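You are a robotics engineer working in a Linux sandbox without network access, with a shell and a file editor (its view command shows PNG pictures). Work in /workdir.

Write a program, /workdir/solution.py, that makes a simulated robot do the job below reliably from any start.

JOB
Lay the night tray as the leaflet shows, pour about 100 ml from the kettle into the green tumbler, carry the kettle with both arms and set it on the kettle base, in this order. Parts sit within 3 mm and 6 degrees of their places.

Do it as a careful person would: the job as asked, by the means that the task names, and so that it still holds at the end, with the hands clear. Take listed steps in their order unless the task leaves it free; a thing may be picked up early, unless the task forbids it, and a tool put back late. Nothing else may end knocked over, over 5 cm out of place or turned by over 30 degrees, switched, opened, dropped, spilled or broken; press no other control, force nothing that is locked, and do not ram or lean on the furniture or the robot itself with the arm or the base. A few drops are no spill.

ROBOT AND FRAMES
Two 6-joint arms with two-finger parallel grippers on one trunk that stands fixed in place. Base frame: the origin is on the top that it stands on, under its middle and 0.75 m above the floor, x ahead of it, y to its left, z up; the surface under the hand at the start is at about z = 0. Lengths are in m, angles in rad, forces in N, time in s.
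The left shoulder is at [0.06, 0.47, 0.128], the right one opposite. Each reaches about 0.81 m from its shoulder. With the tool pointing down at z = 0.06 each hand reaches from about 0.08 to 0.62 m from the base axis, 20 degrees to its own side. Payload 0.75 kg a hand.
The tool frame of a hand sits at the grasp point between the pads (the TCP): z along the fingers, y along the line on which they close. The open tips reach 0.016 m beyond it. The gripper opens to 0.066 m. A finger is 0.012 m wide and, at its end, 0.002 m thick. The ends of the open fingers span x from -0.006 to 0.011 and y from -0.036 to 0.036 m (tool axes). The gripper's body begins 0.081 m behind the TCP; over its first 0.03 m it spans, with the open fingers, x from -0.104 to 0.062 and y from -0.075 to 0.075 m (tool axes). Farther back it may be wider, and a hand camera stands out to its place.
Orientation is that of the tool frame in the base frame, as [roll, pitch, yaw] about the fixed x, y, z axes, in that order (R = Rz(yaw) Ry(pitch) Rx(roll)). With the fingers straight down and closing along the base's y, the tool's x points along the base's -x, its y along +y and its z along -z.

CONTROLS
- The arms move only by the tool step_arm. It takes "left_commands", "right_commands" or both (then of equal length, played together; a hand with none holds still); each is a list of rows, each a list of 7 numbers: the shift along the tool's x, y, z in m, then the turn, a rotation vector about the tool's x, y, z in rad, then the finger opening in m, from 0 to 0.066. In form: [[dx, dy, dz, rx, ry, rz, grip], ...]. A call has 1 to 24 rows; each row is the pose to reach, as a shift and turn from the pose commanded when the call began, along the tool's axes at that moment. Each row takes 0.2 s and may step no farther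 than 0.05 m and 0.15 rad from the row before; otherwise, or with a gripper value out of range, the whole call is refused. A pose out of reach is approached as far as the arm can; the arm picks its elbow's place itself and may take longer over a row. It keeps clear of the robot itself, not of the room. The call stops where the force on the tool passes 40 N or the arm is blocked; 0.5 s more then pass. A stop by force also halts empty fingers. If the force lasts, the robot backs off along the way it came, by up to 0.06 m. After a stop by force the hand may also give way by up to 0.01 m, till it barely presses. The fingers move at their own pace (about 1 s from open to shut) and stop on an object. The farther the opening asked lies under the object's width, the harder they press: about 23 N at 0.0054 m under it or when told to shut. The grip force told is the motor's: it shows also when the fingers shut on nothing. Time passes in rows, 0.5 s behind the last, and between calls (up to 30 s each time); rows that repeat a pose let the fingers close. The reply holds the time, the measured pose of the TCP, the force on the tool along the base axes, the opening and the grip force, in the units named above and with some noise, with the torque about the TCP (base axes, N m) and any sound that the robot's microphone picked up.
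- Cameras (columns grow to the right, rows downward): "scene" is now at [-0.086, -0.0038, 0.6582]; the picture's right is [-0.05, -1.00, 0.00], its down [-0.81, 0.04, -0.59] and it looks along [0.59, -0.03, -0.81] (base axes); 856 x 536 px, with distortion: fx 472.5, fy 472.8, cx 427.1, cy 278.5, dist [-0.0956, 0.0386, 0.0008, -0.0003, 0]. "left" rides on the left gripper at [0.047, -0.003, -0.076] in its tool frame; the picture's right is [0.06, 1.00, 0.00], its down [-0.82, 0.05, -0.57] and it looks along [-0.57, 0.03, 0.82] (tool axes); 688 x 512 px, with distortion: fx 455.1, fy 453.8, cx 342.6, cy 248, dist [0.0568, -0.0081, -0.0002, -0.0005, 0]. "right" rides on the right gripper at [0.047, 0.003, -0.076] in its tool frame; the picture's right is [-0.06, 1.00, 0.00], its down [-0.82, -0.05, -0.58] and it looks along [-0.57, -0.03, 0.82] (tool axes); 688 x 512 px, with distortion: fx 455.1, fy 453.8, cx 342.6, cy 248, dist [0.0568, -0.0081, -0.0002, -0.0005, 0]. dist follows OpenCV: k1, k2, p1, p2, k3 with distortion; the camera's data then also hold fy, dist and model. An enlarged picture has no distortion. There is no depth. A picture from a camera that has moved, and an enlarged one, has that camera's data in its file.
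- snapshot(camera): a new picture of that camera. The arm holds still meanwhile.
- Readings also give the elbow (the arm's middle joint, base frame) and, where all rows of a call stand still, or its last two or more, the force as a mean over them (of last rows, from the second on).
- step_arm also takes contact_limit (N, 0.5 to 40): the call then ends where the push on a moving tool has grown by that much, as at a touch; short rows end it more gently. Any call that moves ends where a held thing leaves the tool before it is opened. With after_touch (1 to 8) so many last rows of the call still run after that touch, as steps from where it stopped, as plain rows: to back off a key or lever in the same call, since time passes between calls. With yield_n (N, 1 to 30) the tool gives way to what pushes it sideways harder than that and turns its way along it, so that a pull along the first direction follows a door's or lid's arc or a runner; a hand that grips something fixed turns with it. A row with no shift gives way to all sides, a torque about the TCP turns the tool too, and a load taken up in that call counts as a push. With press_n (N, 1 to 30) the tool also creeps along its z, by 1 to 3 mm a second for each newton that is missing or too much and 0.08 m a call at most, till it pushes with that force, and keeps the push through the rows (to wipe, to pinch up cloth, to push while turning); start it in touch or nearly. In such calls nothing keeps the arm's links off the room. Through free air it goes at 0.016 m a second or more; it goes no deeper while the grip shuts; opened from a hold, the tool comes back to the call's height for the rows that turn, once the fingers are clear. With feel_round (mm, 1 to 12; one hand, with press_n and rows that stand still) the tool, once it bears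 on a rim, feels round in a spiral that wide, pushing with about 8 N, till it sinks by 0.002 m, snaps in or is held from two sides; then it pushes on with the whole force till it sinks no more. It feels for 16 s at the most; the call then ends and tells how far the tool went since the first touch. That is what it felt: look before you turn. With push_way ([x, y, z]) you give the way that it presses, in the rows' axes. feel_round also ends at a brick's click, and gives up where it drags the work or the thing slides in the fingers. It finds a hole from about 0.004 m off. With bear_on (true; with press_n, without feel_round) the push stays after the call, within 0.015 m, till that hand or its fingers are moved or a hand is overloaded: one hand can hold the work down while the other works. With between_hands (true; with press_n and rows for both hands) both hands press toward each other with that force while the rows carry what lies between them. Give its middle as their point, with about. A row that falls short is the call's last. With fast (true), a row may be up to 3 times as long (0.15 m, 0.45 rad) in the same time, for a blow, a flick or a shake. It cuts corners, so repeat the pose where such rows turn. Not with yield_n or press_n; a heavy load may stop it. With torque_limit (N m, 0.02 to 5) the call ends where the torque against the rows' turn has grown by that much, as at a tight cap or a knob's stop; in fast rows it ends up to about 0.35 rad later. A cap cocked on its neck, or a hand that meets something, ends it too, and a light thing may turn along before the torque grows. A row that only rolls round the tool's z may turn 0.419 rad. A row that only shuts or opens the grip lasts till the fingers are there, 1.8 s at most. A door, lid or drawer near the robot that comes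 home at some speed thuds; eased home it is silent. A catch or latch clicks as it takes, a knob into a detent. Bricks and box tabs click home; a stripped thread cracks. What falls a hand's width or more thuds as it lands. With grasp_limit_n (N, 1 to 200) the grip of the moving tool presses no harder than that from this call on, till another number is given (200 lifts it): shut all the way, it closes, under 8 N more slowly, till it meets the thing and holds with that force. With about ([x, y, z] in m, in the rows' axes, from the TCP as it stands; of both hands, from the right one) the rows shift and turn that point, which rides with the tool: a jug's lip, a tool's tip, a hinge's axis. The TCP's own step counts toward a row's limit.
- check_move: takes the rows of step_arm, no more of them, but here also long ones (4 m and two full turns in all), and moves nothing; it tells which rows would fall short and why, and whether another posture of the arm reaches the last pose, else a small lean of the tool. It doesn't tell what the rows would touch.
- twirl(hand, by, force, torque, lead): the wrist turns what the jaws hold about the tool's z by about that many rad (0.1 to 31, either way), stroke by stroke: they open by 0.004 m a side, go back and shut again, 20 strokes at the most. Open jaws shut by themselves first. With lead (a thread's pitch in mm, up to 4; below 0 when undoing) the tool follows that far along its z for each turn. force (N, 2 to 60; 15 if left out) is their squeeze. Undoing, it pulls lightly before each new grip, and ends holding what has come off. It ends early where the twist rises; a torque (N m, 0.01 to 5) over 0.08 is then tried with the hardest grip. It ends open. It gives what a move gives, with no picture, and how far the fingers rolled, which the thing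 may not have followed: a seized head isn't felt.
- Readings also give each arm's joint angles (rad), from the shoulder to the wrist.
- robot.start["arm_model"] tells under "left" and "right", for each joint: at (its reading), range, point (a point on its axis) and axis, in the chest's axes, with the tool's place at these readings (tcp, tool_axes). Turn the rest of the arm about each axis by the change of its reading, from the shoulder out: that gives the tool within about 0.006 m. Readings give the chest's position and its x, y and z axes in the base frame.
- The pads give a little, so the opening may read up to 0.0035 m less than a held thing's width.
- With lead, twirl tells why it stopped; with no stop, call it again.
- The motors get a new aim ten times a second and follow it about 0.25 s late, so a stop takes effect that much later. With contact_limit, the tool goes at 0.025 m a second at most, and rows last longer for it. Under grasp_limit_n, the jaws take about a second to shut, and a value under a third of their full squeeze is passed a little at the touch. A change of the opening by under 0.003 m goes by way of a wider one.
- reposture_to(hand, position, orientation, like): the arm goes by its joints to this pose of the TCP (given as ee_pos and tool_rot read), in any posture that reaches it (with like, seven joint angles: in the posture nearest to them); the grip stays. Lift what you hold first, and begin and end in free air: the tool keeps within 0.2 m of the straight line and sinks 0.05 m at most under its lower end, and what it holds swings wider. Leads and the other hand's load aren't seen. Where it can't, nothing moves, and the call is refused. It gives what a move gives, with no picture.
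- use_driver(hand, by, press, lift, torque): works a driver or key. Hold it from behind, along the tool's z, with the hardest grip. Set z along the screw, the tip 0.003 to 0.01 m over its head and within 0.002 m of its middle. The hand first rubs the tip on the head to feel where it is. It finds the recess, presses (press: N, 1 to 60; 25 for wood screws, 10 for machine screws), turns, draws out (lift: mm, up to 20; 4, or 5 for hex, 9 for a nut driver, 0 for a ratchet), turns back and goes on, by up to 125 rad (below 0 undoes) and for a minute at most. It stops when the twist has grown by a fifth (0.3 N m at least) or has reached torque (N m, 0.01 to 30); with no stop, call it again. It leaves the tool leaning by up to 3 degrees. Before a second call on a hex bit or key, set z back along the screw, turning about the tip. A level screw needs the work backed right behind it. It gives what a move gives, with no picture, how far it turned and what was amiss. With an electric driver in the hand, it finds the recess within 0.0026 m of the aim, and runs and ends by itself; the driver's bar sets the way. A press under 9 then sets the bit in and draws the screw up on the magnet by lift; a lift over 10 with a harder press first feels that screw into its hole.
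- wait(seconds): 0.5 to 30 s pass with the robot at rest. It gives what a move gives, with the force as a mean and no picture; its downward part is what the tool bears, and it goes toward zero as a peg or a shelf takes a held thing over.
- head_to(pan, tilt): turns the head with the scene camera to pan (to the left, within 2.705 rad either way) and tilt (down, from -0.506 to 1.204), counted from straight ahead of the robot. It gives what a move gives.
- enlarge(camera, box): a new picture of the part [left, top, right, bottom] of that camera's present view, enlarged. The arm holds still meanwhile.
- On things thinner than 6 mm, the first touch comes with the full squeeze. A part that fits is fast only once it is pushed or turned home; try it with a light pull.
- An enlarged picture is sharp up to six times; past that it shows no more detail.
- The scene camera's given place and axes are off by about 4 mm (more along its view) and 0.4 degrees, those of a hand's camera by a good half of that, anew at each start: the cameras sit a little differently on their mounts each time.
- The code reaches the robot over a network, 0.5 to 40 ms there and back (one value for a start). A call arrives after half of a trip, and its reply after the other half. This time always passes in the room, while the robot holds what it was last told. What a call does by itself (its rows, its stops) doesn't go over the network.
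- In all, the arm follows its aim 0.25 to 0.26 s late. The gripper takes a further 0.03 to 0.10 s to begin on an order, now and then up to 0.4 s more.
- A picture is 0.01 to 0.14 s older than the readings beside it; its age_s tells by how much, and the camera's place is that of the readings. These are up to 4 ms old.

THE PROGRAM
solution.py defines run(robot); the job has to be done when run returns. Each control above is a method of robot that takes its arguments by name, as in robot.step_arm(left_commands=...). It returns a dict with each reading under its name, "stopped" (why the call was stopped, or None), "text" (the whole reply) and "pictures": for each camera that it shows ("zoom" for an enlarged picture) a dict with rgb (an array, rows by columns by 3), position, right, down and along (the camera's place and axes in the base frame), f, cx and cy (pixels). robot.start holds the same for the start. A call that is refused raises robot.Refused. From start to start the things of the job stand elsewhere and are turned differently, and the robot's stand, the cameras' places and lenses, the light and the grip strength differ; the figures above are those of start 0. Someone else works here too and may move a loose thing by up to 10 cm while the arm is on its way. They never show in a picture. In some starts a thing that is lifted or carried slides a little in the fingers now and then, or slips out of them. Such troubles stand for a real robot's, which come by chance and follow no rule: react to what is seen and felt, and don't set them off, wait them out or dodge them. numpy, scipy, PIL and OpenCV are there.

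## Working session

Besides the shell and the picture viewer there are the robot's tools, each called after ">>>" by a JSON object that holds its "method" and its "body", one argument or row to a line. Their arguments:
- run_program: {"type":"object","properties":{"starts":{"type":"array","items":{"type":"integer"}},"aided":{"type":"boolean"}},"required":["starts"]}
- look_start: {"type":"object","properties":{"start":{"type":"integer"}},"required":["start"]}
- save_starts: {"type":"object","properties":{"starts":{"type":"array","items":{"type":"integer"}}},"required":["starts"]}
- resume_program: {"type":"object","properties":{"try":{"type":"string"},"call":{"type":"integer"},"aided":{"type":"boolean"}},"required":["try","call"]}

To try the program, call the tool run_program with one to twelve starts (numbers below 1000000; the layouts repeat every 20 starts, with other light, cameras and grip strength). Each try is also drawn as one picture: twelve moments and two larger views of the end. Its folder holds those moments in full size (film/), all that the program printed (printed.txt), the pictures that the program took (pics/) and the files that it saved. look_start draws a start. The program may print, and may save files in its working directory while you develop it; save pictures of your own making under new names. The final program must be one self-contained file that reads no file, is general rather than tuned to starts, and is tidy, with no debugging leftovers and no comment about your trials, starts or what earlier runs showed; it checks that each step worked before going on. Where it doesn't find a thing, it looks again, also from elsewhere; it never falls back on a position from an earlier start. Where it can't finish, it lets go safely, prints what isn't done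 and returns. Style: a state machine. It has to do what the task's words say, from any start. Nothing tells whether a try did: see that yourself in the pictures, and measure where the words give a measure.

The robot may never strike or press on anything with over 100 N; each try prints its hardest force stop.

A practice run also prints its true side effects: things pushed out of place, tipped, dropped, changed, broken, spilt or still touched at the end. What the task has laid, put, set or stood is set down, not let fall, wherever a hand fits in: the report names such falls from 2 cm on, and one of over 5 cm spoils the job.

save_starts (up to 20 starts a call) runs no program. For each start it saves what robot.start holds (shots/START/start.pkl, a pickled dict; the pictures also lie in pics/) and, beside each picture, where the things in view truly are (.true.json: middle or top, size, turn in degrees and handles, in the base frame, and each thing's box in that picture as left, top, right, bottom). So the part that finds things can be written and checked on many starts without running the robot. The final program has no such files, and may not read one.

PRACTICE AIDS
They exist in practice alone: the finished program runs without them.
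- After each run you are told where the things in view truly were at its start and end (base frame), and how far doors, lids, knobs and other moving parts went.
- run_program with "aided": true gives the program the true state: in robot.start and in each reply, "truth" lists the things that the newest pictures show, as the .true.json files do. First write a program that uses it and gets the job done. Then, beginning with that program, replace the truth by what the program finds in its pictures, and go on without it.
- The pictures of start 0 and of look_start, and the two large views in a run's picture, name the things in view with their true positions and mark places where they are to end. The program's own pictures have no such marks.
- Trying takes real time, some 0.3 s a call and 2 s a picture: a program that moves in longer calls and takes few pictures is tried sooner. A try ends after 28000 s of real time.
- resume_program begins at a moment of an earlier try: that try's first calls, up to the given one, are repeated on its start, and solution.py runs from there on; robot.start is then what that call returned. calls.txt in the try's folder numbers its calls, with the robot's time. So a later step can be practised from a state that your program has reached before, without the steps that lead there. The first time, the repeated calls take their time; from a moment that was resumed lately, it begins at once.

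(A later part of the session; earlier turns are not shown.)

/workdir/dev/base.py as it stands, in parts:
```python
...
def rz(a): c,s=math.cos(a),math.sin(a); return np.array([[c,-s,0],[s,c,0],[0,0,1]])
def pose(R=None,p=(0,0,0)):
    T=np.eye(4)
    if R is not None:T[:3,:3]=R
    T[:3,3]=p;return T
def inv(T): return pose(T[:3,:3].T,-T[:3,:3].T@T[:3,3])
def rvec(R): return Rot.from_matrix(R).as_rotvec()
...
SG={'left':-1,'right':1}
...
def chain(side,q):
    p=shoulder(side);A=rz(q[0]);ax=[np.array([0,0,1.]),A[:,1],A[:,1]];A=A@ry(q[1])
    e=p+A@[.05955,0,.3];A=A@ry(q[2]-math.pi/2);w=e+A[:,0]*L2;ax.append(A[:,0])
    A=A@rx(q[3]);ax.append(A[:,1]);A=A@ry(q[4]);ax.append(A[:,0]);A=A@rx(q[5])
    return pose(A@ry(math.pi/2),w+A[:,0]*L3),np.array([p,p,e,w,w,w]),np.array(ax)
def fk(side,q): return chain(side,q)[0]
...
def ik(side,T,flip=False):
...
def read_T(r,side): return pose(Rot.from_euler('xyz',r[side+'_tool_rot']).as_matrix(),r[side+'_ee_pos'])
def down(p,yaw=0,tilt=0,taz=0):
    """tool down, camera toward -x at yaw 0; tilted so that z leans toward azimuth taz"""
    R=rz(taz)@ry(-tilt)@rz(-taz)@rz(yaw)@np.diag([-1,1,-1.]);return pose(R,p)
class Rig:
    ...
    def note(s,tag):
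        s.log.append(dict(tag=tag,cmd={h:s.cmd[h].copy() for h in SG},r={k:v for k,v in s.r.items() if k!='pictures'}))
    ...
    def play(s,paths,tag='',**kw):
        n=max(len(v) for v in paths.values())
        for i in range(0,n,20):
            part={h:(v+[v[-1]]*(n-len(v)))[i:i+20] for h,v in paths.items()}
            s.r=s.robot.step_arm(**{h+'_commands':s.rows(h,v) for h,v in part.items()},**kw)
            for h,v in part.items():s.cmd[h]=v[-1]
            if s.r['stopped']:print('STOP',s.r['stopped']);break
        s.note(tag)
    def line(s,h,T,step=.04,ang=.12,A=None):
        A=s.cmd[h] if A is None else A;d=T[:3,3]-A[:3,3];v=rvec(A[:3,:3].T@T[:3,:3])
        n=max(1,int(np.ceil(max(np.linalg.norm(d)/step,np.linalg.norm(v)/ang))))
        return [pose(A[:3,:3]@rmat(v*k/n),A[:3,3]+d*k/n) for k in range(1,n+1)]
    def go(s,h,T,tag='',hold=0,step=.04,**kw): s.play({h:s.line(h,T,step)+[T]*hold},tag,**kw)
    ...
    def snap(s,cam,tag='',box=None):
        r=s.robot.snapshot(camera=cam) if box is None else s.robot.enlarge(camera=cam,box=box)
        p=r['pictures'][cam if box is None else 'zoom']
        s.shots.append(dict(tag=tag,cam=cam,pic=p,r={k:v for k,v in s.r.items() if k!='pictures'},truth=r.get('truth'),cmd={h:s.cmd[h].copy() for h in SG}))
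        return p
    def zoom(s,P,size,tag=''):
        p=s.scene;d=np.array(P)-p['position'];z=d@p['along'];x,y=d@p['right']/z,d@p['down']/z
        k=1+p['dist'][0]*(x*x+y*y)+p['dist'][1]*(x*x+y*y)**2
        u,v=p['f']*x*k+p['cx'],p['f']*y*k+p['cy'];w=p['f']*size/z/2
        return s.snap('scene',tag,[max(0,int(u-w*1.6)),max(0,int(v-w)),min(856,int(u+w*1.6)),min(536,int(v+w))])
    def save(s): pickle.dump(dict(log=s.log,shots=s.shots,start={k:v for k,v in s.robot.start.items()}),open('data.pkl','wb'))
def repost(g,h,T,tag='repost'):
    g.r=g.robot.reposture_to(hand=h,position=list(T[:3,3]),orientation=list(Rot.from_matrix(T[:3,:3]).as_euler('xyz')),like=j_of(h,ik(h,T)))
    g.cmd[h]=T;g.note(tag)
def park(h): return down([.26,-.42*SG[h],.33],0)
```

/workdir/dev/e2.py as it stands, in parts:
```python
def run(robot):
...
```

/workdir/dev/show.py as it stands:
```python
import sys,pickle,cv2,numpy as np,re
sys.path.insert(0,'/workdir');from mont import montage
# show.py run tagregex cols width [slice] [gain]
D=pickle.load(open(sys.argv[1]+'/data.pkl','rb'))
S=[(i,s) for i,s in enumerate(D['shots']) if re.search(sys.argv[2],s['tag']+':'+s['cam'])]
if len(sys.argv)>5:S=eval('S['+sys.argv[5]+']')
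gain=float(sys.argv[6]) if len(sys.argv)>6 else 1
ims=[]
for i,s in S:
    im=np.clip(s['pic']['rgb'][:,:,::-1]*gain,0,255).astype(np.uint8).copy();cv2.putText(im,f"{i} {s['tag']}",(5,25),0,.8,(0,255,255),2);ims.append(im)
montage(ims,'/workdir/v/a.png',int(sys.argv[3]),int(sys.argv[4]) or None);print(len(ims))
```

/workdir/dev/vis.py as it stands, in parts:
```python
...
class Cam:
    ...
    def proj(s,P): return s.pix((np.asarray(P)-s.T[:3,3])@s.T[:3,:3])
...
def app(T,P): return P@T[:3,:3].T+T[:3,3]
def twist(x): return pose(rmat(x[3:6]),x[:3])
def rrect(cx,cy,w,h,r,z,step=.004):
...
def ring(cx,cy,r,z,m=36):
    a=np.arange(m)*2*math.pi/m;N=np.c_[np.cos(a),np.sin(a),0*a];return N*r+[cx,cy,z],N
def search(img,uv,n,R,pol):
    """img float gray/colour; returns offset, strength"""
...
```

View /workdir/v/a.png

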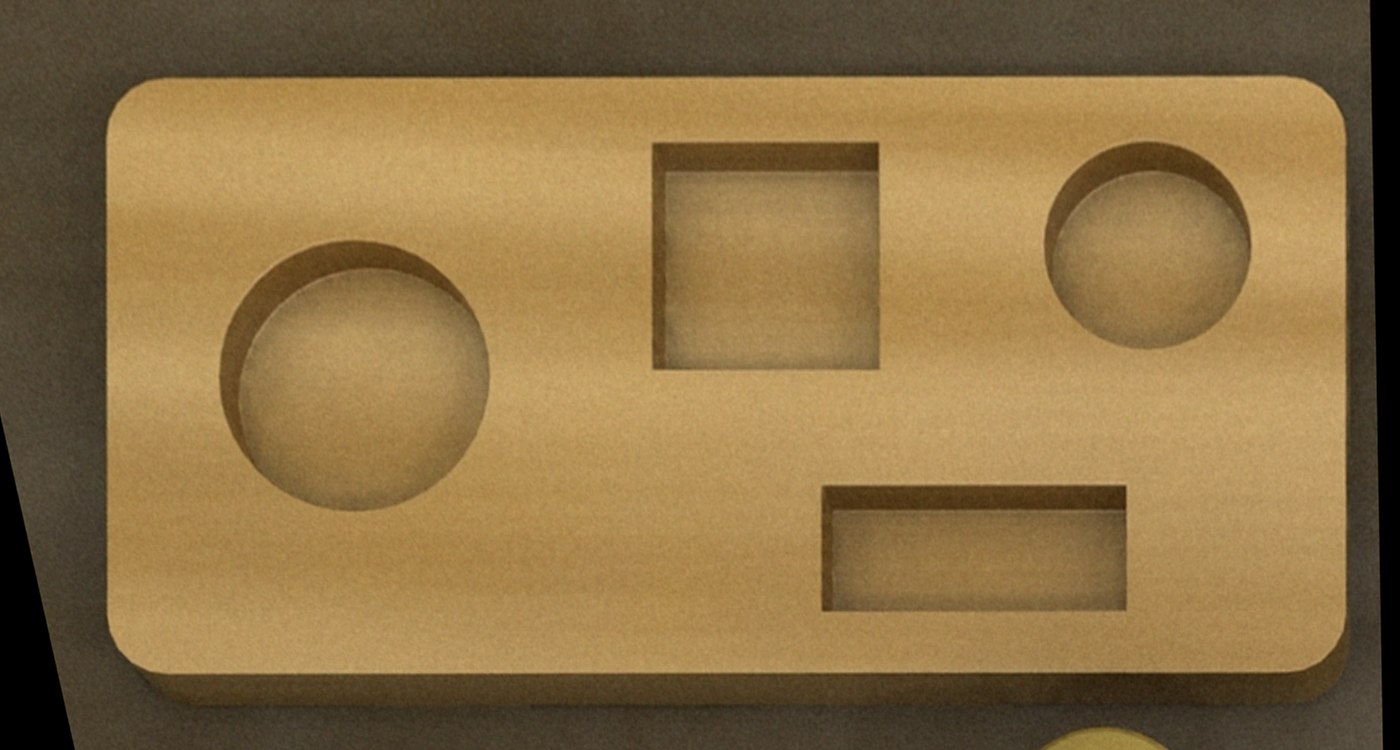

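```bash
cd /workdir; cat >> dev/vis.py <<'E'
def gray(cam,s=.8): return cv2.GaussianBlur(np.log(cam.rgb.astype(np.float32)@np.float32([.5,.4,.1])+12),(0,0),s)
def fit(x0,model,cams,sig,Rs,imgs=None,verbose=False,masks=None):
    """model(x)-> list per cam of (P world, D tangent world, pol, vis)"""
    x=np.array(x0,float);imgs=imgs or [gray(c) for c in cams];sig=np.array(sig,float)
    for R in Rs:
        M=model(x);obs=[]
        for j,(c,im,(P,D,pol,vis)) in enumerate(zip(cams,imgs,M)):
            uv=c.proj(P);t=c.proj(P+D*1e-4)-uv;t/=np.linalg.norm(t,axis=1)[:,None]+1e-12;n=np.c_[-t[:,1],t[:,0]]
            h,w=im.shape[:2];ok=vis&(uv[:,0]>3)&(uv[:,0]<w-4)&(uv[:,1]>3)&(uv[:,1]<h-4)
            if masks is not None and masks[j] is not None: ok&=~masks[j][np.clip(uv[:,1],0,h-1).astype(int),np.clip(uv[:,0],0,w-1).astype(int)]
            o,s=search(im,uv[ok],n[ok],R,pol[ok]);obs.append((ok,uv[ok]+n[ok]*o[:,None],n[ok],np.clip(s/.06,0,1)))
        W=np.concatenate([o[3] for o in obs])
        def res(x): return np.concatenate([((c.proj(m[0][o[0]])-o[1])*o[2]).sum(1) for c,m,o in zip(cams,model(x),obs)])
        r=res(x);J=np.array([(res(x+np.eye(len(x))[k]*1e-5)-r)/1e-5 for k in range(len(x))]).T;d=np.zeros(len(x))
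        for it in range(8):
            e=r+J@d;s=max(.3,R/(2+it));w=W/(1+(e/s)**2)**2/max(1,s)**2
            H=J.T@(J*w[:,None])+np.diag(sig**-2.);d=-np.linalg.solve(H,J.T@(w*r)+(x-x0)/sig**2)
        x=x+d
    e=r+J@d
    return x,((abs(e)<.7)*W).sum()/len(e),np.median(abs(e)),np.sqrt(np.diag(np.linalg.inv(H))),len(e)
TG=np.array([-75,0,54.5,8,24,46,85,26,41.7,50,-35,61.3,25.2,12,10,120])*1e-3
def tray_edges(g=TG):
    L=[rrect(0,0,.25,g[15],g[13],.015,14)];sg=[1]
    for z,s in((.015,-1),(.015-g[14],2)):
        L+=[ring(g[0],g[1],g[2]/2,z),rrect(g[3],g[4],g[5],g[5],0,z,8),ring(g[6],g[7],g[8]/2,z),rrect(g[9],g[10],g[11],g[12],0,z,8)];sg+=[s]*4
    P=np.vstack([l[0] for l in L]);N=np.vstack([l[1] for l in L]);k=np.concatenate([np.full(len(l[0]),s) for l,s in zip(L,sg)])
    return P,N,k
def tray_view(T,cam,E):
    P,N,k=E;Pw=app(T,P);Nw=N@T[:3,:3].T;D=np.cross(T[:3,2],Nw);v=Pw-cam.T[:3,3];v/=np.linalg.norm(v,axis=1)[:,None]
    return Pw,D,np.where(k==-1,1.,-1.),(k!=2)|((Nw*v).sum(1)>.25)
E
cat > /tmp/a.py <<'E'
import sys;sys.path.insert(0,'/workdir/dev')
from vis import *
for run in('004_start9','004_start29'):
    D=pickle.load(open(f'runs/{run}/data.pkl','rb'))
    cams=[Cam(D['shots'][i]['pic']) for i in(1,3,4)]
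    T0=pose(rz(-math.pi/2),[.26,.16,0]);E=tray_edges()
    x,q,m,s,n=fit(np.zeros(6),lambda x:[tray_view(T0@twist(x),cams[0],E)],cams[:1],[.01]*3+[.02]*3,[25,15,8,4,3]);print(x,q,m)
    def model(x):
        E=tray_edges(x[6:]);return [tray_view(T0@twist(x),c,E) for c in cams]
    x,q,m,s,n=fit(np.r_[x,TG],model,cams,[.01]*3+[.02]*3+[.002]*16,[5,3,3,2]);print(x*1e3,q,m,s*1e3)
    c=Cam(D['shots'][0]['pic']);E=tray_edges(x[6:])
    print(fit(x[:6],lambda x:[tray_view(T0@twist(x),c,E)],[c],[.01]*3+[.02]*3,[3,2,2]))
E
python3 /tmp/a.py
```

```text
[ 0.0039  0.003  -0.0053  0.0032 -0.0011  0.001 ] 0.9548872180451128 0.17747505996793994
[  3.8436   2.8796  -5.5033   3.3912  -0.7878   0.848  -75.0301   0.012   54.5268   8.031   23.9818  45.8999  85.0345  25.9946  41.7743  49.9491 -35.005
  61.537   25.367   12.2909   9.6673 120.1674] 0.9147826086956522 0.1952252056830194 [0.0825 0.1954 0.3597 2.8748 1.8838 1.1527 0.0739 0.0998 0.0983 0.0731 0.0797 0.0914 0.0733 0.0979 0.0958 0.0961 0.1159 0.1035 0.1268 0.2063 0.1237 0.2444]
(array([ 0.0034,  0.003 , -0.0042, -0.0002, -0.0002,  0.001 ]), np.float64(0.983018279971933), np.float64(0.1249906447693705), array([0.0005, 0.001 , 0.0018, 0.0089, 0.0084, 0.0051]), 266)
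[-0.      0.0074  0.0038  0.0129 -0.0013  0.0004] 0.9588014981273408 0.12720030402502563
[ -0.0685   7.4425   3.6548  13.0385  -1.6111   0.1212 -74.9761  -0.0536  54.5408   8.0692  23.9638  45.8157  85.0487  25.9483  41.7454  50.0152 -34.9751
  61.4946  25.3428  12.2231   9.6253 120.0446] 0.993103448275862 0.08453066509185295 [0.0807 0.1853 0.3331 2.4687 1.6443 1.017  0.0686 0.0745 0.0843 0.0675 0.0618 0.0868 0.0673 0.0808 0.084  0.0893 0.0977 0.1065 0.1057 0.1839 0.1022 0.21  ]
(array([-0.0005,  0.0073,  0.005 ,  0.0141, -0.0033, -0.0016]), np.float64(0.9804068052218055), np.float64(0.14445396082175246), array([0.0004, 0.0009, 0.0016, 0.0081, 0.0074, 0.0047]), 267)
```

```bash
cd /workdir
cat > /tmp/a.py <<'E'
import sys;sys.path.insert(0,'/workdir/dev')
from vis import *
TG[:]=np.array([-75,0,54.5,8,24,45.8,85,26,41.7,50,-35,61.4,25.3,12.2,9.7,120])*1e-3
E=tray_edges(TG);T0=pose(rz(-math.pi/2),[.26,.16,0]);out=[]
for run in('004_start9','004_start29'):
    D=pickle.load(open(f'runs/{run}/data.pkl','rb'))
    for i,s in enumerate(D['shots']):
        if s['tag']!='look':continue
        c=Cam(s['pic']);im=gray(c);C=c.T.copy();h=s['cam']
        mask=cv2.dilate((cv2.GaussianBlur(c.rgb,(0,0),1.5).max(2)<38).astype(np.uint8),np.ones((9,9)))>0
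        rgb=cv2.GaussianBlur(c.rgb.astype(np.float32),(0,0),2);tr=((rgb[...,0]-rgb[...,2])/(rgb.sum(2)+20)>.17)&(rgb[...,0]>60)
        M=np.zeros(im.shape,np.uint8);cv2.fillPoly(M,[c.proj(app(T0,E[0][E[2]==1])).astype(np.int32)],1)
        sc=np.where(mask,0,tr*2.-1).astype(np.float32);r=cv2.matchTemplate(np.pad(sc,60),M.astype(np.float32),cv2.TM_CCORR);dy,dx=np.array(np.unravel_index(r.argmax(),r.shape))-60
        best=None
        for rot in(-.06,0,.06):
            x0=np.r_[0,0,0,-dy/455,dx/455,rot]
            f=fit(x0,lambda x:[tray_view(C@twist(x)@inv(C)@T0,c,E)],[c],[.02]*3+[.1]*3,[16,10,6,4,3,2,2],[im],masks=[mask])
            if best is None or f[1]>best[1]:best=f
        Ct=C@inv(twist(best[0]));Tr=read_T(s['r'],h);X=inv(Tr)@C;Tt=Ct@inv(X);d=inv(Tr)@Tt
        q=ik(h,Tr);out.append(dict(run=run,h=h,q=q,C=C,Ct=Ct,Tr=Tr,Tt=Tt,qual=best[1],qc=ik(h,s['cmd'][h]),i=i,sd=best[3]))
        qt=ik(h,Tt)
        if run[-2:]=='t9':print(h[0],i,'%.2f %.2f'%best[1:3],'q',q.round(1),'dp',((Tt[:3,3]-Tr[:3,3])*1e3).round(1),'dq',((qt-q)*1e3).round(0) if qt is not None else None,'X',(X[:3,3]*1e3).round(1))
pickle.dump(out,open('dev/cal.pkl','wb'))
E
python3 /tmp/a.py
```

```text
l 10 0.17 1.10 q [-0.5 -0.   1.7 -0.2  1.8  0.6] dp [ 2.  15.1 -5.1] dq [ 14. -15.  28.  54.  -7.  50.] X [ 46.8  -2.2 -76.2]
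l 11 0.19 1.06 q [-0.5  0.   1.6 -0.1  1.8  1.2] dp [  5.8  -1.8 -12.8] dq [-33.  50. -17.  60.   4.  23.] X [ 47.2  -2.5 -76.2]
l 12 0.97 0.16 q [-1.3  0.3  1.3  0.   1.5 -2.4] dp [-2.7 -7.1 -1.8] dq [-20.  -4.  13.  22. -44.  13.] X [ 46.6  -3.5 -75.6]
l 14 0.95 0.21 q [-1.2 -0.   1.7 -0.1  1.7 -1. ] dp [-2.5 -8.  -4.3] dq [-29.   2.   7.  22. -43.   5.] X [ 46.6  -2.5 -75.9]
l 15 0.93 0.18 q [-1.3  0.2  1.5 -0.   1.5 -2. ] dp [-2.5 -6.9 -2.7] dq [-22.  -3.  13.  23. -45.  12.] X [ 47.   -3.3 -76.1]
l 16 0.83 0.22 q [-0.1 -0.3  2.2 -0.4  1.4  1.4] dp [-3.6 -0.3 -5.9] dq [-33. -29.  34.  33. -47.   2.] X [ 46.8  -2.4 -75.9]
l 18 0.97 0.16 q [-1.2  0.2  1.4  0.4  1.9  0.6] dp [-3.4 -5.5 -3.9] dq [-27. -12.  27.  17. -46.   0.] X [ 47.2  -2.4 -75.9]
l 19 0.85 0.23 q [-0.6 -0.1  1.8 -0.1  1.3  1.9] dp [-2.6 -3.4 -3.5] dq [-29. -19.  34.  30. -50.   5.] X [ 47.2  -2.6 -75.9]
l 20 0.97 0.19 q [-1.  -0.1  1.7 -0.3  1.5 -1.5] dp [-1.9 -8.7 -3.9] dq [-38.   6.   1.  35. -42.  -3.] X [ 46.6  -3.2 -75.9]
l 22 0.90 0.24 q [-1.  -0.5  2.2 -0.1  1.4 -0.2] dp [-1.5 -7.6 -2.2] dq [-53.  -1.   8.  33. -42. -21.] X [ 46.5  -2.7 -76. ]
l 23 0.97 0.17 q [-0.9 -0.4  2.  -0.4  1.5 -1. ] dp [ 0.1 -7.2 -3.4] dq [-38.   3.   5.  29. -46.  -3.] X [ 46.3  -3.1 -75.8]
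l 24 0.97 0.19 q [-1.1 -0.1  1.8 -0.2  1.3 -1.4] dp [-1.8 -8.2 -3. ] dq [-29.   5.   4.  25. -43.   6.] X [ 46.4  -2.9 -75.8]
l 26 0.85 0.20 q [-0.8 -0.3  1.9  0.   1.6  0.8] dp [-2.2 -5.2 -2.9] dq [-43. -15.  23.  31. -40. -10.] X [ 47.   -2.1 -76. ]
l 27 1.00 0.13 q [-1.3  0.3  1.4  0.6  1.8  1.3] dp [-4.2 -5.1 -1.7] dq [-25. -19.  35.  18. -48.  -4.] X [ 47.6  -2.5 -75.8]
l 28 0.95 0.16 q [-0.9  0.   1.5 -0.4  1.8 -0.8] dp [-3.3 -8.  -5.6] dq [-38.  -1.   9.  28. -43.  -4.] X [ 46.4  -2.8 -76.1]
l 30 0.95 0.24 q [-1.2 -0.   1.8 -0.1  1.4 -1.3] dp [-2.  -7.9 -2.7] dq [-25.   3.   3.  20. -41.  13.] X [ 46.4  -3.1 -76.2]
l 31 0.92 0.23 q [-1.2 -0.2  1.9 -0.   1.4 -0.9] dp [-2.1 -8.9 -2.7] dq [-32.   6.   3.  24. -42.   2.] X [ 46.3  -2.8 -75.8]
l 32 0.90 0.20 q [-1.  -0.3  2.1  0.   1.4  0.3] dp [-2.3 -7.4 -2.8] dq [-44.  -4.  14.  30. -42. -12.] X [ 46.9  -2.3 -75.9]
l 34 0.97 0.13 q [-0.7 -0.3  2.  -0.6  1.3 -1.2] dp [-0.2 -6.1 -4.8] dq [-38.   4.   2.  33. -43.  -2.] X [ 46.7  -3.3 -76.1]
l 35 0.90 0.18 q [-0.9 -0.4  2.1 -0.2  1.4 -0.3] dp [-1.4 -7.3 -3.7] dq [-50.  -2.  12.  33. -50. -16.] X [ 46.4  -2.6 -76.1]
l 36 0.87 0.19 q [-0.7 -0.4  2.1  0.1  1.2  1.5] dp [-1.5 -4.6 -0.8] dq [-41. -16.  24.  39. -38. -10.] X [ 47.2  -2.  -75.9]
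l 38 0.93 0.23 q [-1.1 -0.3  1.9 -0.2  1.5 -0.9] dp [-1.  -8.3 -2.7] dq [-34.   6.   1.  25. -40.   0.] X [ 46.3  -2.9 -76.1]
r 39 0.98 0.14 q [1.2 0.6 0.9 0.3 1.1 2.3] dp [ 0.2 -3.7  5.3] dq [-20. -28.  45.  70. -24. -31.] X [ 47.3   3.3 -75.4]
r 40 0.99 0.12 q [1.3 0.8 0.8 0.3 1.2 2. ] dp [ 0.5 -4.   5.7] dq [-21. -35.  60.  71. -32. -35.] X [ 47.4   3.6 -75.6]
r 41 0.87 0.18 q [ 1.   0.5  1.2  0.1  1.3 -1.3] dp [-1.3  2.   4.3] dq [-18.  -7.   3.  62.  -7. -23.] X [ 47.    2.3 -75.7]
r 43 0.90 0.17 q [ 1.   0.5  1.   0.1  1.4 -1.3] dp [-1.5  1.9  4.2] dq [-18.  -8.   6.  62.  -9. -22.] X [ 46.8   2.  -75.5]
r 44 0.94 0.16 q [ 1.2  0.1  1.7 -0.   1.  -0.5] dp [0.5 1.1 2.3] dq [-25.  -5.   3.  67. -10. -33.] X [ 46.6   2.4 -75.4]
r 45 0.95 0.15 q [ 1.2  0.3  1.4 -0.3  1.2 -0.8] dp [-0.6 -0.2 -0.1] dq [-22.  -8.   4.  64. -12. -26.] X [ 46.3   2.3 -75.2]
r 47 0.97 0.14 q [1.2 0.4 1.1 0.1 1.5 0.1] dp [ 0.3 -0.2  3.2] dq [-26. -12.  15.  63. -14. -30.] X [ 46.3   2.9 -75.9]
r 48 0.98 0.14 q [ 1.4  0.5  1.2 -0.4  1.3 -0.4] dp [ 0.3 -0.8  0.2] dq [-24.  -9.   1.  64.  -9. -27.] X [ 46.6   2.5 -75.4]
r 49 0.71 0.28 q [ 1.1  0.2  1.6 -0.   0.9 -1. ] dp [-0.1  1.8  2.8] dq [-19.  -4.  -0.  66.  -9. -27.] X [ 47.1   1.9 -75.5]
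r 51 0.98 0.16 q [1.2 0.4 1.2 0.2 1.5 0.3] dp [ 0.4 -0.6  4.4] dq [-26. -13.  15.  64. -11. -31.] X [ 46.1   2.9 -75.6]
r 52 0.97 0.14 q [1.3 0.4 1.2 0.  1.3 0.6] dp [ 1.1 -1.2  3.6] dq [-26. -14.  16.  65. -13. -31.] X [ 46.4   3.1 -75.8]
r 53 0.96 0.15 q [ 1.2  0.6  1.   0.1  1.5 -0. ] dp [0.2 0.  3.6] dq [-24. -11.  11.  62. -10. -28.] X [ 46.3   2.4 -75.6]
r 55 0.98 0.16 q [1.1 0.2 1.5 0.4 1.3 0.2] dp [0.9 0.4 4.9] dq [-26. -10.  14.  65. -10. -35.] X [ 46.2   3.2 -75.8]
r 56 0.98 0.13 q [ 1.3  0.5  1.1 -0.3  1.4 -0.6] dp [ 0.2 -0.4  0.2] dq [-24.  -8.   2.  65.  -9. -27.] X [ 46.5   2.2 -75.8]
r 57 0.97 0.15 q [ 1.3  0.5  1.2 -0.   1.3  0.4] dp [ 1.1 -1.4  3. ] dq [-27. -15.  17.  65. -14. -31.] X [ 46.1   2.9 -75.5]
r 59 0.97 0.14 q [ 1.3  0.3  1.4 -0.1  1.3 -0. ] dp [ 0.  -0.2  2.2] dq [-27.  -9.   6.  64. -10. -32.] X [ 46.2   2.7 -75.9]
r 60 0.97 0.14 q [ 1.4  0.5  1.  -0.1  1.5  0.4] dp [ 0.6 -1.8  2.5] dq [-26. -18.  20.  64. -16. -28.] X [ 46.    2.8 -75.8]
r 61 0.94 0.17 q [ 1.   0.6  0.8  0.1  1.7 -0.6] dp [-0.4  0.9  3.6] dq [-22. -10.  13.  62. -14. -25.] X [ 46.3   2.5 -75.9]
r 63 0.96 0.16 q [ 1.2  0.6  1.   0.   1.5 -0.3] dp [-0.2  0.2  2.4] dq [-24. -11.  13.  63. -14. -28.] X [ 46.2   2.5 -75.9]
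r 64 0.99 0.15 q [ 1.3  0.4  1.3 -0.2  1.3 -0.2] dp [ 0.1 -0.5  1.1] dq [-25. -10.   7.  64. -13. -28.] X [ 46.4   1.9 -75.6]
r 65 0.98 0.16 q [ 1.2  0.4  1.2  0.2  1.4 -0. ] dp [0.5 0.3 3.8] dq [-25. -11.  14.  64. -14. -31.] X [ 46.3   2.8 -75.8]
r 67 0.96 0.15 q [1.1 0.  1.9 0.6 0.8 0.2] dp [3.7 0.6 5.9] dq [-27.  -7.   9.  74.  -3. -41.] X [ 46.2   3.3 -75.5]
```

```bash
cd /workdir; cat > /tmp/a.py <<'E'
import sys;sys.path.insert(0,'/workdir/dev')
from vis import *
from scipy.optimize import least_squares
np.set_printoptions(precision=1)
O=[o for o in pickle.load(open('dev/cal.pkl','rb')) if o['qual']>.8]
T0=pose(rz(-math.pi/2),[.26,.16,0])
def grav(h,q):
    T,P,A=chain(h,q);pts=[(.8,(P[1]+P[2])/2+.1*(P[2]-P[1]),1),(.9,(P[2]+P[3])/2,2),(.9,P[3]+T[:3,2]*.075-T[:3,0]*.01,5)]
    return np.array([sum(np.cross(p-P[j],[0,0,-9.81*m])@A[j] for m,p,k in pts if k>=j) for j in range(6)])
for run in('004_start9','004_start29'):
  for h in SG:
    S=[o for o in O if o['run']==run and o['h']==h]
    Xs=np.array([inv(o['Tr'])@o['C'] for o in S]);X0=pose(Rot.from_matrix(Xs[:,:3,:3]).mean().as_matrix(),Xs[:,:3,3].mean(0))
    print(run,h,len(S),'X rot scatter',np.std([rvec(X0[:3,:3].T@x[:3,:3]) for x in Xs],0)*1e3,'world off',np.std([o['C'][:3,3]-(o['Tr']@X0)[:3,3] for o in S],0)*1e3)
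    for mode in('read','cam','cam+g','cam+g+b','cam+g+b+base'):
        def res(x):
            r=[]
            for o in S:
                q=o['q'] if mode=='read' else ik(h,o['C']@inv(X0));g=grav(h,q)
                qq=q+x[:6]
                if '+g' in mode:qq=qq+x[12:18]*g
                if '+b' in mode:qq=qq+x[18:24]*np.tanh(g/.1)
                C=fk(h,qq)@twist(x[6:12])@X0
                if 'base' in mode:C=twist(x[24:30])@C
                d=C@inv(o['Ct']);r.append(np.r_[app(d,T0[:3,3])-T0[:3,3],rvec(d[:3,:3])*.2])
            return np.r_[np.ravel(r)/.0005,x[:6]/.05,x[6:9]/.003,x[9:12]/.005,x[12:]/.01]
        f=least_squares(res,np.zeros(30));r=f.fun[:6*len(S)].reshape(-1,6)*.5
        print('  ',mode,'rms',r.std(0)*[1,1,1,5,5,5],'off',f.x[:6]*1e3,'X',f.x[6:12]*1e3,'g',f.x[13:17]*1e3,'b',f.x[19:23]*1e3,f.x[24:]*1e3 if 'base' in mode else '')
E
python3 /tmp/a.py
```

```text
004_start9 left 20 X rot scatter [0.9 1.2 0.7] world off [0.2 0.3 0.2]
   read rms [0.5 0.8 0.7 2.6 4.3 2.4] off [-27.7  -7.   11.1  28.1 -39.4   5.7] X [-0.2 -3.5  1.8 -0.5  2.   0.1] g [0. 0. 0. 0.] b [0. 0. 0. 0.] 
   cam rms [0.5 0.8 0.7 2.8 4.3 2.3] off [-28.8  -7.3  14.1  27.4 -40.9   4.9] X [-0.4 -3.5  1.1 -0.4  1.4  0. ] g [0. 0. 0. 0.] b [0. 0. 0. 0.] 
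   cam+g rms [0.4 0.5 0.2 2.4 2.5 1.4] off [-29.2 -15.2  -6.3  27.3 -32.5   3.6] X [-0.8 -3.5  3.7  0.2  2.4  0. ] g [ 1.2  3.5 23.2  3.8] b [0. 0. 0. 0.] 
   cam+g+b rms [0.4 0.5 0.2 2.3 2.4 1. ] off [-29.2 -14.6  -3.1  27.2 -31.3   3.9] X [-0.9 -3.5  4.   0.1  2.4  0. ] g [ 1.1  2.5 22.3  9.4] b [-0.6 -0.1  0.4 -0.8] 
   cam+g+b+base rms [0.2 0.2 0.3 2.2 1.8 0.7] off [-19.6  -7.8  -2.9  30.9 -31.3  15.1] X [-1.4 -2.3  4.7 -2.4 -0.1  0.2] g [-0.1 -0.3  3.2  1. ] b [-0.3 -0.1  0.1  0.1] [-6.6  0.8 -1.2  6.5 10.1  2.3]
004_start9 right 21 X rot scatter [0.8 0.9 0.6] world off [0.3 0.3 0.2]
   read rms [0.3 0.5 0.5 1.5 2.5 0.9] off [-18.1 -12.8   5.4  58.6  -1.9 -20.1] X [-1.1 -2.6  2.1 -2.4 -2.3 -0.2] g [0. 0. 0. 0.] b [0. 0. 0. 0.] 
   cam rms [0.3 0.6 0.6 1.4 2.7 0.9] off [-17.9 -14.5   8.6  59.7  -2.9 -20.3] X [-1.4 -2.8  2.1 -1.6 -2.5 -0.2] g [0. 0. 0. 0.] b [0. 0. 0. 0.] 
   cam+g rms [0.2 0.5 0.4 1.3 2.4 0.7] off [-18.2 -27.1  16.7  60.1  -3.5 -20.4] X [-2.1 -2.9  3.8 -1.5 -1.1 -0.2] g [ 0.9 -1.1 10.5  4.9] b [0. 0. 0. 0.] 
   cam+g+b rms [0.2 0.5 0.4 1.3 2.2 0.9] off [-18.5 -27.1   9.1  60.5   2.7 -20.6] X [-2.2 -3.   4.4 -1.2 -0.9 -0.2] g [ 0.9  0.5  3.3 11. ] b [-1.1  0.4  1.7 -6.4] 
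   cam+g+b+base rms [0.1 0.2 0.2 0.6 0.7 0.6] off [-14.2 -16.7  -4.   55.1   2.4 -17.6] X [-2.2 -2.1  2.2  0.9 -0.8 -0.2] g [ 0.2  0.5 -0.3 -1.3] b [-0.7 -0.2  0.2 -0.8] [-0.3 -2.9 -2.2 -1.7  8.8 -0.9]
004_start29 left 12 X rot scatter [0.7 0.6 0.6] world off [0.2 0.2 0.1]
   read rms [0.5 0.8 0.6 1.8 3.1 2.6] off [-26.9  -7.8  12.7  27.3 -41.2   4.3] X [ 2.5 -3.  -4.2  2.8  0.1  0. ] g [0. 0. 0. 0.] b [0. 0. 0. 0.] 
   cam rms [0.6 0.8 0.6 1.8 3.6 2.6] off [-27.9  -7.4  12.5  27.  -41.6   3.3] X [ 2.4 -2.9 -4.3  2.8  0.1  0. ] g [0. 0. 0. 0.] b [0. 0. 0. 0.] 
   cam+g rms [0.4 0.5 0.2 2.2 1.8 1.4] off [-28.6 -15.5 -13.9  27.6 -32.8   2. ] X [ 2.  -2.9 -1.7  3.6  0.6  0. ] g [ 1.3  5.  21.1  2.7] b [0. 0. 0. 0.] 
   cam+g+b rms [0.4 0.5 0.2 2.2 1.8 1.2] off [-28.6 -14.9 -12.8  27.6 -32.4   2.1] X [ 2.  -2.9 -1.6  3.7  0.6  0. ] g [ 1.3  4.8 15.8  8.3] b [-0.6 -0.5  1.4 -1. ] 
   cam+g+b+base rms [0.1 0.1 0.1 0.9 0.6 0.5] off [-14.   -1.6  -6.1  31.2 -30.3  18.9] X [ 1.3 -1.  -0.9  0.3 -0.8  0.2] g [-0.2 -0.6  1.8  1.3] b [-0.1 -0.2  0.1  0. ] [-7.9 -0.8 -0.2  1.3  6.6  3.1]
004_start29 right 21 X rot scatter [0.7 0.6 0.7] world off [0.3 0.2 0.2]
   read rms [0.2 0.6 0.5 1.5 2.9 1. ] off [-18.  -13.7   6.1  58.5  -2.2 -22.7] X [ 2.9 -2.  -6.5 -5.6  0.5 -0.2] g [0. 0. 0. 0.] b [0. 0. 0. 0.] 
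   cam rms [0.3 0.7 0.5 1.6 3.  0.9] off [-19.  -14.1   7.6  59.   -2.8 -23.8] X [ 2.7 -1.8 -6.7 -5.2  0.2 -0.2] g [0. 0. 0. 0.] b [0. 0. 0. 0.] 
   cam+g rms [0.2 0.6 0.4 1.2 2.9 0.7] off [-19.4 -23.7  15.7  59.8  -2.  -24. ] X [ 2.1 -1.9 -4.9 -4.9  1.3 -0.2] g [ 0.6 -1.4 13.   3.8] b [0. 0. 0. 0.] 
   cam+g+b rms [0.3 0.6 0.4 1.2 2.6 1. ] off [-19.8 -24.4   6.8  60.3   6.2 -24.3] X [ 1.9 -1.9 -4.  -4.5  1.5 -0.2] g [ 0.6  0.5  5.  12.4] b [-1.   0.3  2.  -8.5] 
   cam+g+b+base rms [0.2 0.2 0.3 1.2 1.  0.5] off [-14.  -13.8  -8.6  54.5   3.1 -19.8] X [ 1.7 -0.8 -5.2 -2.7  1.5 -0.2] g [-0.2  1.3  0.3  1.2] b [-0.6 -0.3  0.5 -2.7] [ 0.3 -4.1 -1.2 -3.6  9.3 -0.7]
```

```bash
cd /workdir
cat > dev/e3.py <<'E'
def jgo(g,h,T,tag='',via=.05):
    up=pose(p=[0,0,via]);qa=ik(h,up@g.cmd[h]);qb=ik(h,up@T);m=int(np.abs(qb-qa).max()/.07)+3
    g.play({h:g.line(h,up@g.cmd[h])+[fk(h,qa+(qb-qa)*k/m) for k in range(1,m+1)]+g.line(h,T,A=up@T)+[T]*2},tag)
def aim(h,P,eye):
    """tool pose whose camera is at eye and looks at P, best roll"""
    a=np.array(P,float)-eye;a/=np.linalg.norm(a);best=None
    for roll in np.arange(0,6.28,.1):
        x=np.cross(a,[.3,.1,1]);x/=np.linalg.norm(x);C=np.array([x,np.cross(a,x),a]).T@rz(roll)
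        R=C@np.array([[0,-.818,-.574],[1,0,0],[0,-.574,.818]]).T;T=pose(R,eye-R@[.047,0,-.076]);q=ik(h,T)
        if q is None or not .25<q[4]<2.1 or abs(q[5])>2.9 or abs(q[3])>2 or q[2]<.35:continue
        c=R[2,2]+.2*abs(q[3])
        if best is None or c<best[0]:best=(c,T)
    return best and best[1]
def run(robot):
    g=Rig(robot);g.note('start')
    for h in SG: repost(g,h,park(h))
    for pan,tilt in((.7,.6),(-.7,.7),(0,.55),(0,1.0)):
        g.r=robot.head_to(pan=pan,tilt=tilt);g.scene=g.snap('scene','all')
    g.zoom([.48,.26,.11],.26,'kettle');g.zoom([.48,.19,.15],.14,'kettle');g.zoom([.48,.34,.17],.1,'kettle')
    h='right';P=np.array([.2,0.03,.33]);v=P-[0,.08,0]-g.scene['position'];v/=np.linalg.norm(v);z=np.array([0,1.,0]);z-=v*(v@z);z/=np.linalg.norm(z)
    x=-v
    jgo(g,h,down([.25,-.15,.33],1.2,.7,1.4),via=0)
    for a in(0,math.pi/2,math.pi,):
        R=np.array([-x,np.cross(z,-x),z]).T@rz(a-math.pi/2*0);T=pose(R,P);q=ik(h,T,True);print(q,ik(h,T))
        g.go(h,T)
        for w in(.066,.02):
            g.grip[h]=w;g.go(h,T,hold=5);g.zoom(P-z*.05,.125,'grip');
        g.zoom(P-z*.13,.26,'grip')
    g.grip[h]=.066
    g.go(h,pose(np.array([-x,np.cross(z,-x),z]).T@rz(1.5),P));g.go(h,pose(np.array([-x,np.cross(z,-x),z]).T,P));g.go(h,down([.25,-.15,.33],1.2,.7,1.4))
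    for w in(.066,.045,.024,0):
        g.grip[h]=w;g.go(h,g.cmd[h],hold=5);g.snap(h,'finger')
    g.grip[h]=.066
    for P,eye in(([.225,-.22,.025],[.14,-.3,.14]),([.225,-.22,.025],[.225,-.33,.13]),([.305,-.22,.04],[.2,-.25,.17]),([.304,-.026,.06],[.2,-.12,.2]),([.157,.08,.02],[.14,-.03,.14]),([.464,.047,.03],[.35,0.0,.25]),([.48,.19,.13],[.3,0.03,.3]),([.48,.2,.13],[.25,.1,.22])):
        T=aim(h,P,np.array(eye))
        if T is None:print('no',P);continue
        jgo(g,h,T,via=.03);g.snap(h,'near')
    jgo(g,h,park(h),via=.03);h='left'
    for P,eye in(([.48,.26,.12],[.2,.27,.22]),([.48,.24,.18],[.47,.24,.42]),([.48,.3,.15],[.33,.45,.33]),([.48,.18,.15],[.34,.14,.33]),([.26,.16,0],[.15,.3,.28]),([.157,.08,.02],[.14,.2,.12]),([.304,-.026,.06],[.26,.12,.17])):
        T=aim(h,P,np.array(eye))
        if T is None:print('no',P);continue
        jgo(g,h,T,via=.04);g.snap(h,'near')
    g.save()
E
cat dev/base.py dev/e3.py > solution.py
```

```text
(no output)
```

>>> {"method": "run_program", "body": {
  "starts": [9]
}}

```text
start 9: the program crashed; ended at 77 s after 55 calls; force stops 0; side effects: none; picture: runs/005_start9/film.png
truly, at the start (base frame, m): bamboo night tray middle [0.26, 0.16, 0.008], turned -90.0 degrees; green tumbler middle [0.304, -0.026, 0.063], turned -169.0 degrees; camomile tin middle [0.464, 0.047, 0.031], turned 31.0 degrees; mini honey jar middle [0.157, 0.08, 0.023], turned 143.0 degrees; card holder middle [0.225, -0.22, 0.023], turned -90.0 degrees; good night card middle [0.305, -0.22, 0.038], turned -90.0 degrees; kettle middle [0.482, 0.258, 0.108], turned -93.0 degrees; kettle base middle [0.483, 0.285, 0.012], turned -93.0 degrees; kettle switch middle [0.478, 0.184, 0.197], turned to 0.0 degrees (shut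 0.0, open 14.0); kettle lid middle [0.484, 0.286, 0.192], turned to -0.0 degrees (shut 0.0, open 80.0); mug middle [0.26, -0.445, 0.043], turned -125.0 degrees; lid middle [0.535, -0.62, 0.21], turned -80.0 degrees; mug middle [0.3, -0.585, 0.043], turned -140.0 degrees; sugar pot middle [0.425, -0.545, 0.021], turned -90.0 degrees; still water bottle middle [0.535, -0.62, 0.107], turned -80.0 degrees; teaspoon middle [0.2, -0.645, 0.007], turned 94.0 degrees
truly, at the end (base frame, m): bamboo night tray middle [0.26, 0.16, 0.008], turned -90.0 degrees; green tumbler middle [0.304, -0.026, 0.063], turned -169.0 degrees; camomile tin middle [0.464, 0.047, 0.031], turned 31.0 degrees; mini honey jar middle [0.157, 0.08, 0.023], turned 143.0 degrees; card holder middle [0.225, -0.22, 0.023], turned -90.0 degrees; good night card middle [0.305, -0.22, 0.038], turned -90.0 degrees; kettle middle [0.482, 0.258, 0.108], turned -93.0 degrees; kettle base middle [0.483, 0.285, 0.012], turned -93.0 degrees; night board middle [0.265, -0.135, 0.011], turned -90.0 degrees; middle desk drawer middle [0.12, -0.152, -0.122], slid to 0.0 (shut 0.0, open 0.35); kettle lid middle [0.484, 0.286, 0.192], turned to -0.0 degrees (shut 0.0, open 80.0); glass middle [0.405, 0.444, 0.05], turned -70.0 degrees; kettle switch middle [0.478, 0.184, 0.197], turned to 0.0 degrees (shut 0.0, open 14.0); spray bottle middle [0.43, 0.589, 0.103], turned -162.0 degrees; coiled cord middle [0.423, 0.741, 0.264]
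truly, parts that move: kettle switch turns from 0 (shut) to 14 (open) degrees: 0 at the start, 0 to 0 on the way, 0 at the end; kettle lid turns from 0 (shut) to 80 (open) degrees: -0 at the start, -0 to -0 on the way, -0 at the end; spray trigger turns from 0 (shut) to 20 (open) degrees: -0 at the start, -0 to -0 on the way, -0 at the end; hair dryer switch slides from 0 (shut) to 12 (open) mm: -0 at the start, -0 to -0 on the way, -0 at the end; middle desk drawer slides from 0 (shut) to 350 (open) mm: 0 at the start, 0 to 0 on the way, 0 at the end
[ 1.1785 -0.0696  1.9257 -1.0323 -0.3689  0.2402] [ 1.1785 -0.0696  1.9257  2.1093  0.3689 -2.9013]
[ 1.1785 -0.0696  1.9257 -1.0323 -0.3689  1.811 ] [ 1.1785 -0.0696  1.9257  2.1093  0.3689 -1.3306]
[ 1.1785 -0.0696  1.9257 -1.0323 -0.3689 -2.9013] [ 1.1785 -0.0696  1.9257  2.1093  0.3689  0.2402]
Traceback (most recent call last):
  File "solution.py", line 119, in run
    jgo(g,h,T,via=.03);g.snap(h,'near')
    ~~~^^^^^^^^^^^^^^^
  File "solution.py", line 84, in jgo
    up=pose(p=[0,0,via]);qa=ik(h,up@g.cmd[h]);qb=ik(h,up@T);m=int(np.abs(qb-qa).max()/.07)+3
                                                                         ~~^~~
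TypeError: unsupported operand type(s) for -: 'NoneType' and 'float'
```

```bash
cd /workdir; python3 - <<'E'
s=open('dev/e3.py').read()
s=s.replace("if q is None or not .25","if q is None or ik(h,pose(p=[0,0,.045])@T) is None or not .25")
s=s.replace("def run(robot):\n    g=Rig(robot);","def run(robot):\n    g=Rig(robot)\n    try:main(robot,g)\n    finally:g.save()\ndef main(robot,g):\n    ")
open('dev/e3.py','w').write(s)
E
cat dev/base.py dev/e3.py > solution.py
```

```text
(no output)
```

>>> {"method": "run_program", "body": {
  "starts": [9]
}}

```text
start 9: the program ran to its end; ended at 142 s after 84 calls; force stops 0; side effects: none; picture: runs/006_start9/film.png
truly, at the start (base frame, m): bamboo night tray middle [0.26, 0.16, 0.008], turned -90.0 degrees; green tumbler middle [0.304, -0.026, 0.063], turned -169.0 degrees; camomile tin middle [0.464, 0.047, 0.031], turned 31.0 degrees; mini honey jar middle [0.157, 0.08, 0.023], turned 143.0 degrees; card holder middle [0.225, -0.22, 0.023], turned -90.0 degrees; good night card middle [0.305, -0.22, 0.038], turned -90.0 degrees; kettle middle [0.482, 0.258, 0.108], turned -93.0 degrees; kettle base middle [0.483, 0.285, 0.012], turned -93.0 degrees; kettle switch middle [0.478, 0.184, 0.197], turned to 0.0 degrees (shut 0.0, open 14.0); kettle lid middle [0.484, 0.286, 0.192], turned to -0.0 degrees (shut 0.0, open 80.0); mug middle [0.26, -0.445, 0.043], turned -125.0 degrees; lid middle [0.535, -0.62, 0.21], turned -80.0 degrees; mug middle [0.3, -0.585, 0.043], turned -140.0 degrees; sugar pot middle [0.425, -0.545, 0.021], turned -90.0 degrees; still water bottle middle [0.535, -0.62, 0.107], turned -80.0 degrees; teaspoon middle [0.2, -0.645, 0.007], turned 94.0 degrees
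truly, at the end (base frame, m): bamboo night tray middle [0.26, 0.16, 0.008], turned -90.0 degrees; green tumbler middle [0.304, -0.026, 0.063], turned -169.0 degrees; camomile tin middle [0.464, 0.047, 0.031], turned 31.0 degrees; mini honey jar middle [0.157, 0.08, 0.023], turned 143.0 degrees; card holder middle [0.225, -0.22, 0.023], turned -90.0 degrees; good night card middle [0.305, -0.22, 0.038], turned -90.0 degrees; kettle middle [0.482, 0.258, 0.108], turned -93.0 degrees; kettle base middle [0.483, 0.285, 0.012], turned -93.0 degrees; night board middle [0.265, -0.135, 0.011], turned -90.0 degrees; kettle switch middle [0.478, 0.184, 0.197], turned to 0.0 degrees (shut 0.0, open 14.0); mug middle [0.26, -0.445, 0.043], turned -125.0 degrees; kettle lid middle [0.484, 0.286, 0.192], turned to -0.0 degrees (shut 0.0, open 80.0); mug middle [0.3, -0.585, 0.043], turned -140.0 degrees; middle desk drawer middle [0.12, -0.152, -0.122], slid to 0.0 (shut 0.0, open 0.35); kettle cord middle [0.592, 0.156, 0.004]; lid middle [0.535, -0.62, 0.21], turned -80.0 degrees
truly, parts that move: kettle switch turns from 0 (shut) to 14 (open) degrees: 0 at the start, 0 to 0 on the way, 0 at the end; kettle lid turns from 0 (shut) to 80 (open) degrees: -0 at the start, -0 to -0 on the way, -0 at the end; spray trigger turns from 0 (shut) to 20 (open) degrees: -0 at the start, -0 to -0 on the way, -0 at the end; hair dryer switch slides from 0 (shut) to 12 (open) mm: -0 at the start, -0 to -0 on the way, -0 at the end; middle desk drawer slides from 0 (shut) to 350 (open) mm: 0 at the start, 0 to 0 on the way, 0 at the end
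[ 1.1785 -0.0697  1.9257 -1.0324 -0.3685  0.2402] [ 1.1785 -0.0697  1.9257  2.1091  0.3685 -2.9013]
[ 1.1785 -0.0697  1.9257 -1.0324 -0.3685  1.811 ] [ 1.1785 -0.0697  1.9257  2.1091  0.3685 -1.3305]
[ 1.1785 -0.0697  1.9257 -1.0324 -0.3685 -2.9013] [ 1.1785 -0.0697  1.9257  2.1091  0.3685  0.2402]
```

```bash
cd /workdir; R=$(ls -d runs/*|tail -1); echo $R; python3 dev/show.py $R 'near' 4 430 '0:16' 1.3; cp v/a.png v/b.png;  python3 dev/show.py $R 'grip' 3 570 '0:12' 2.2
```

```text
runs/006_start9
15
9
```

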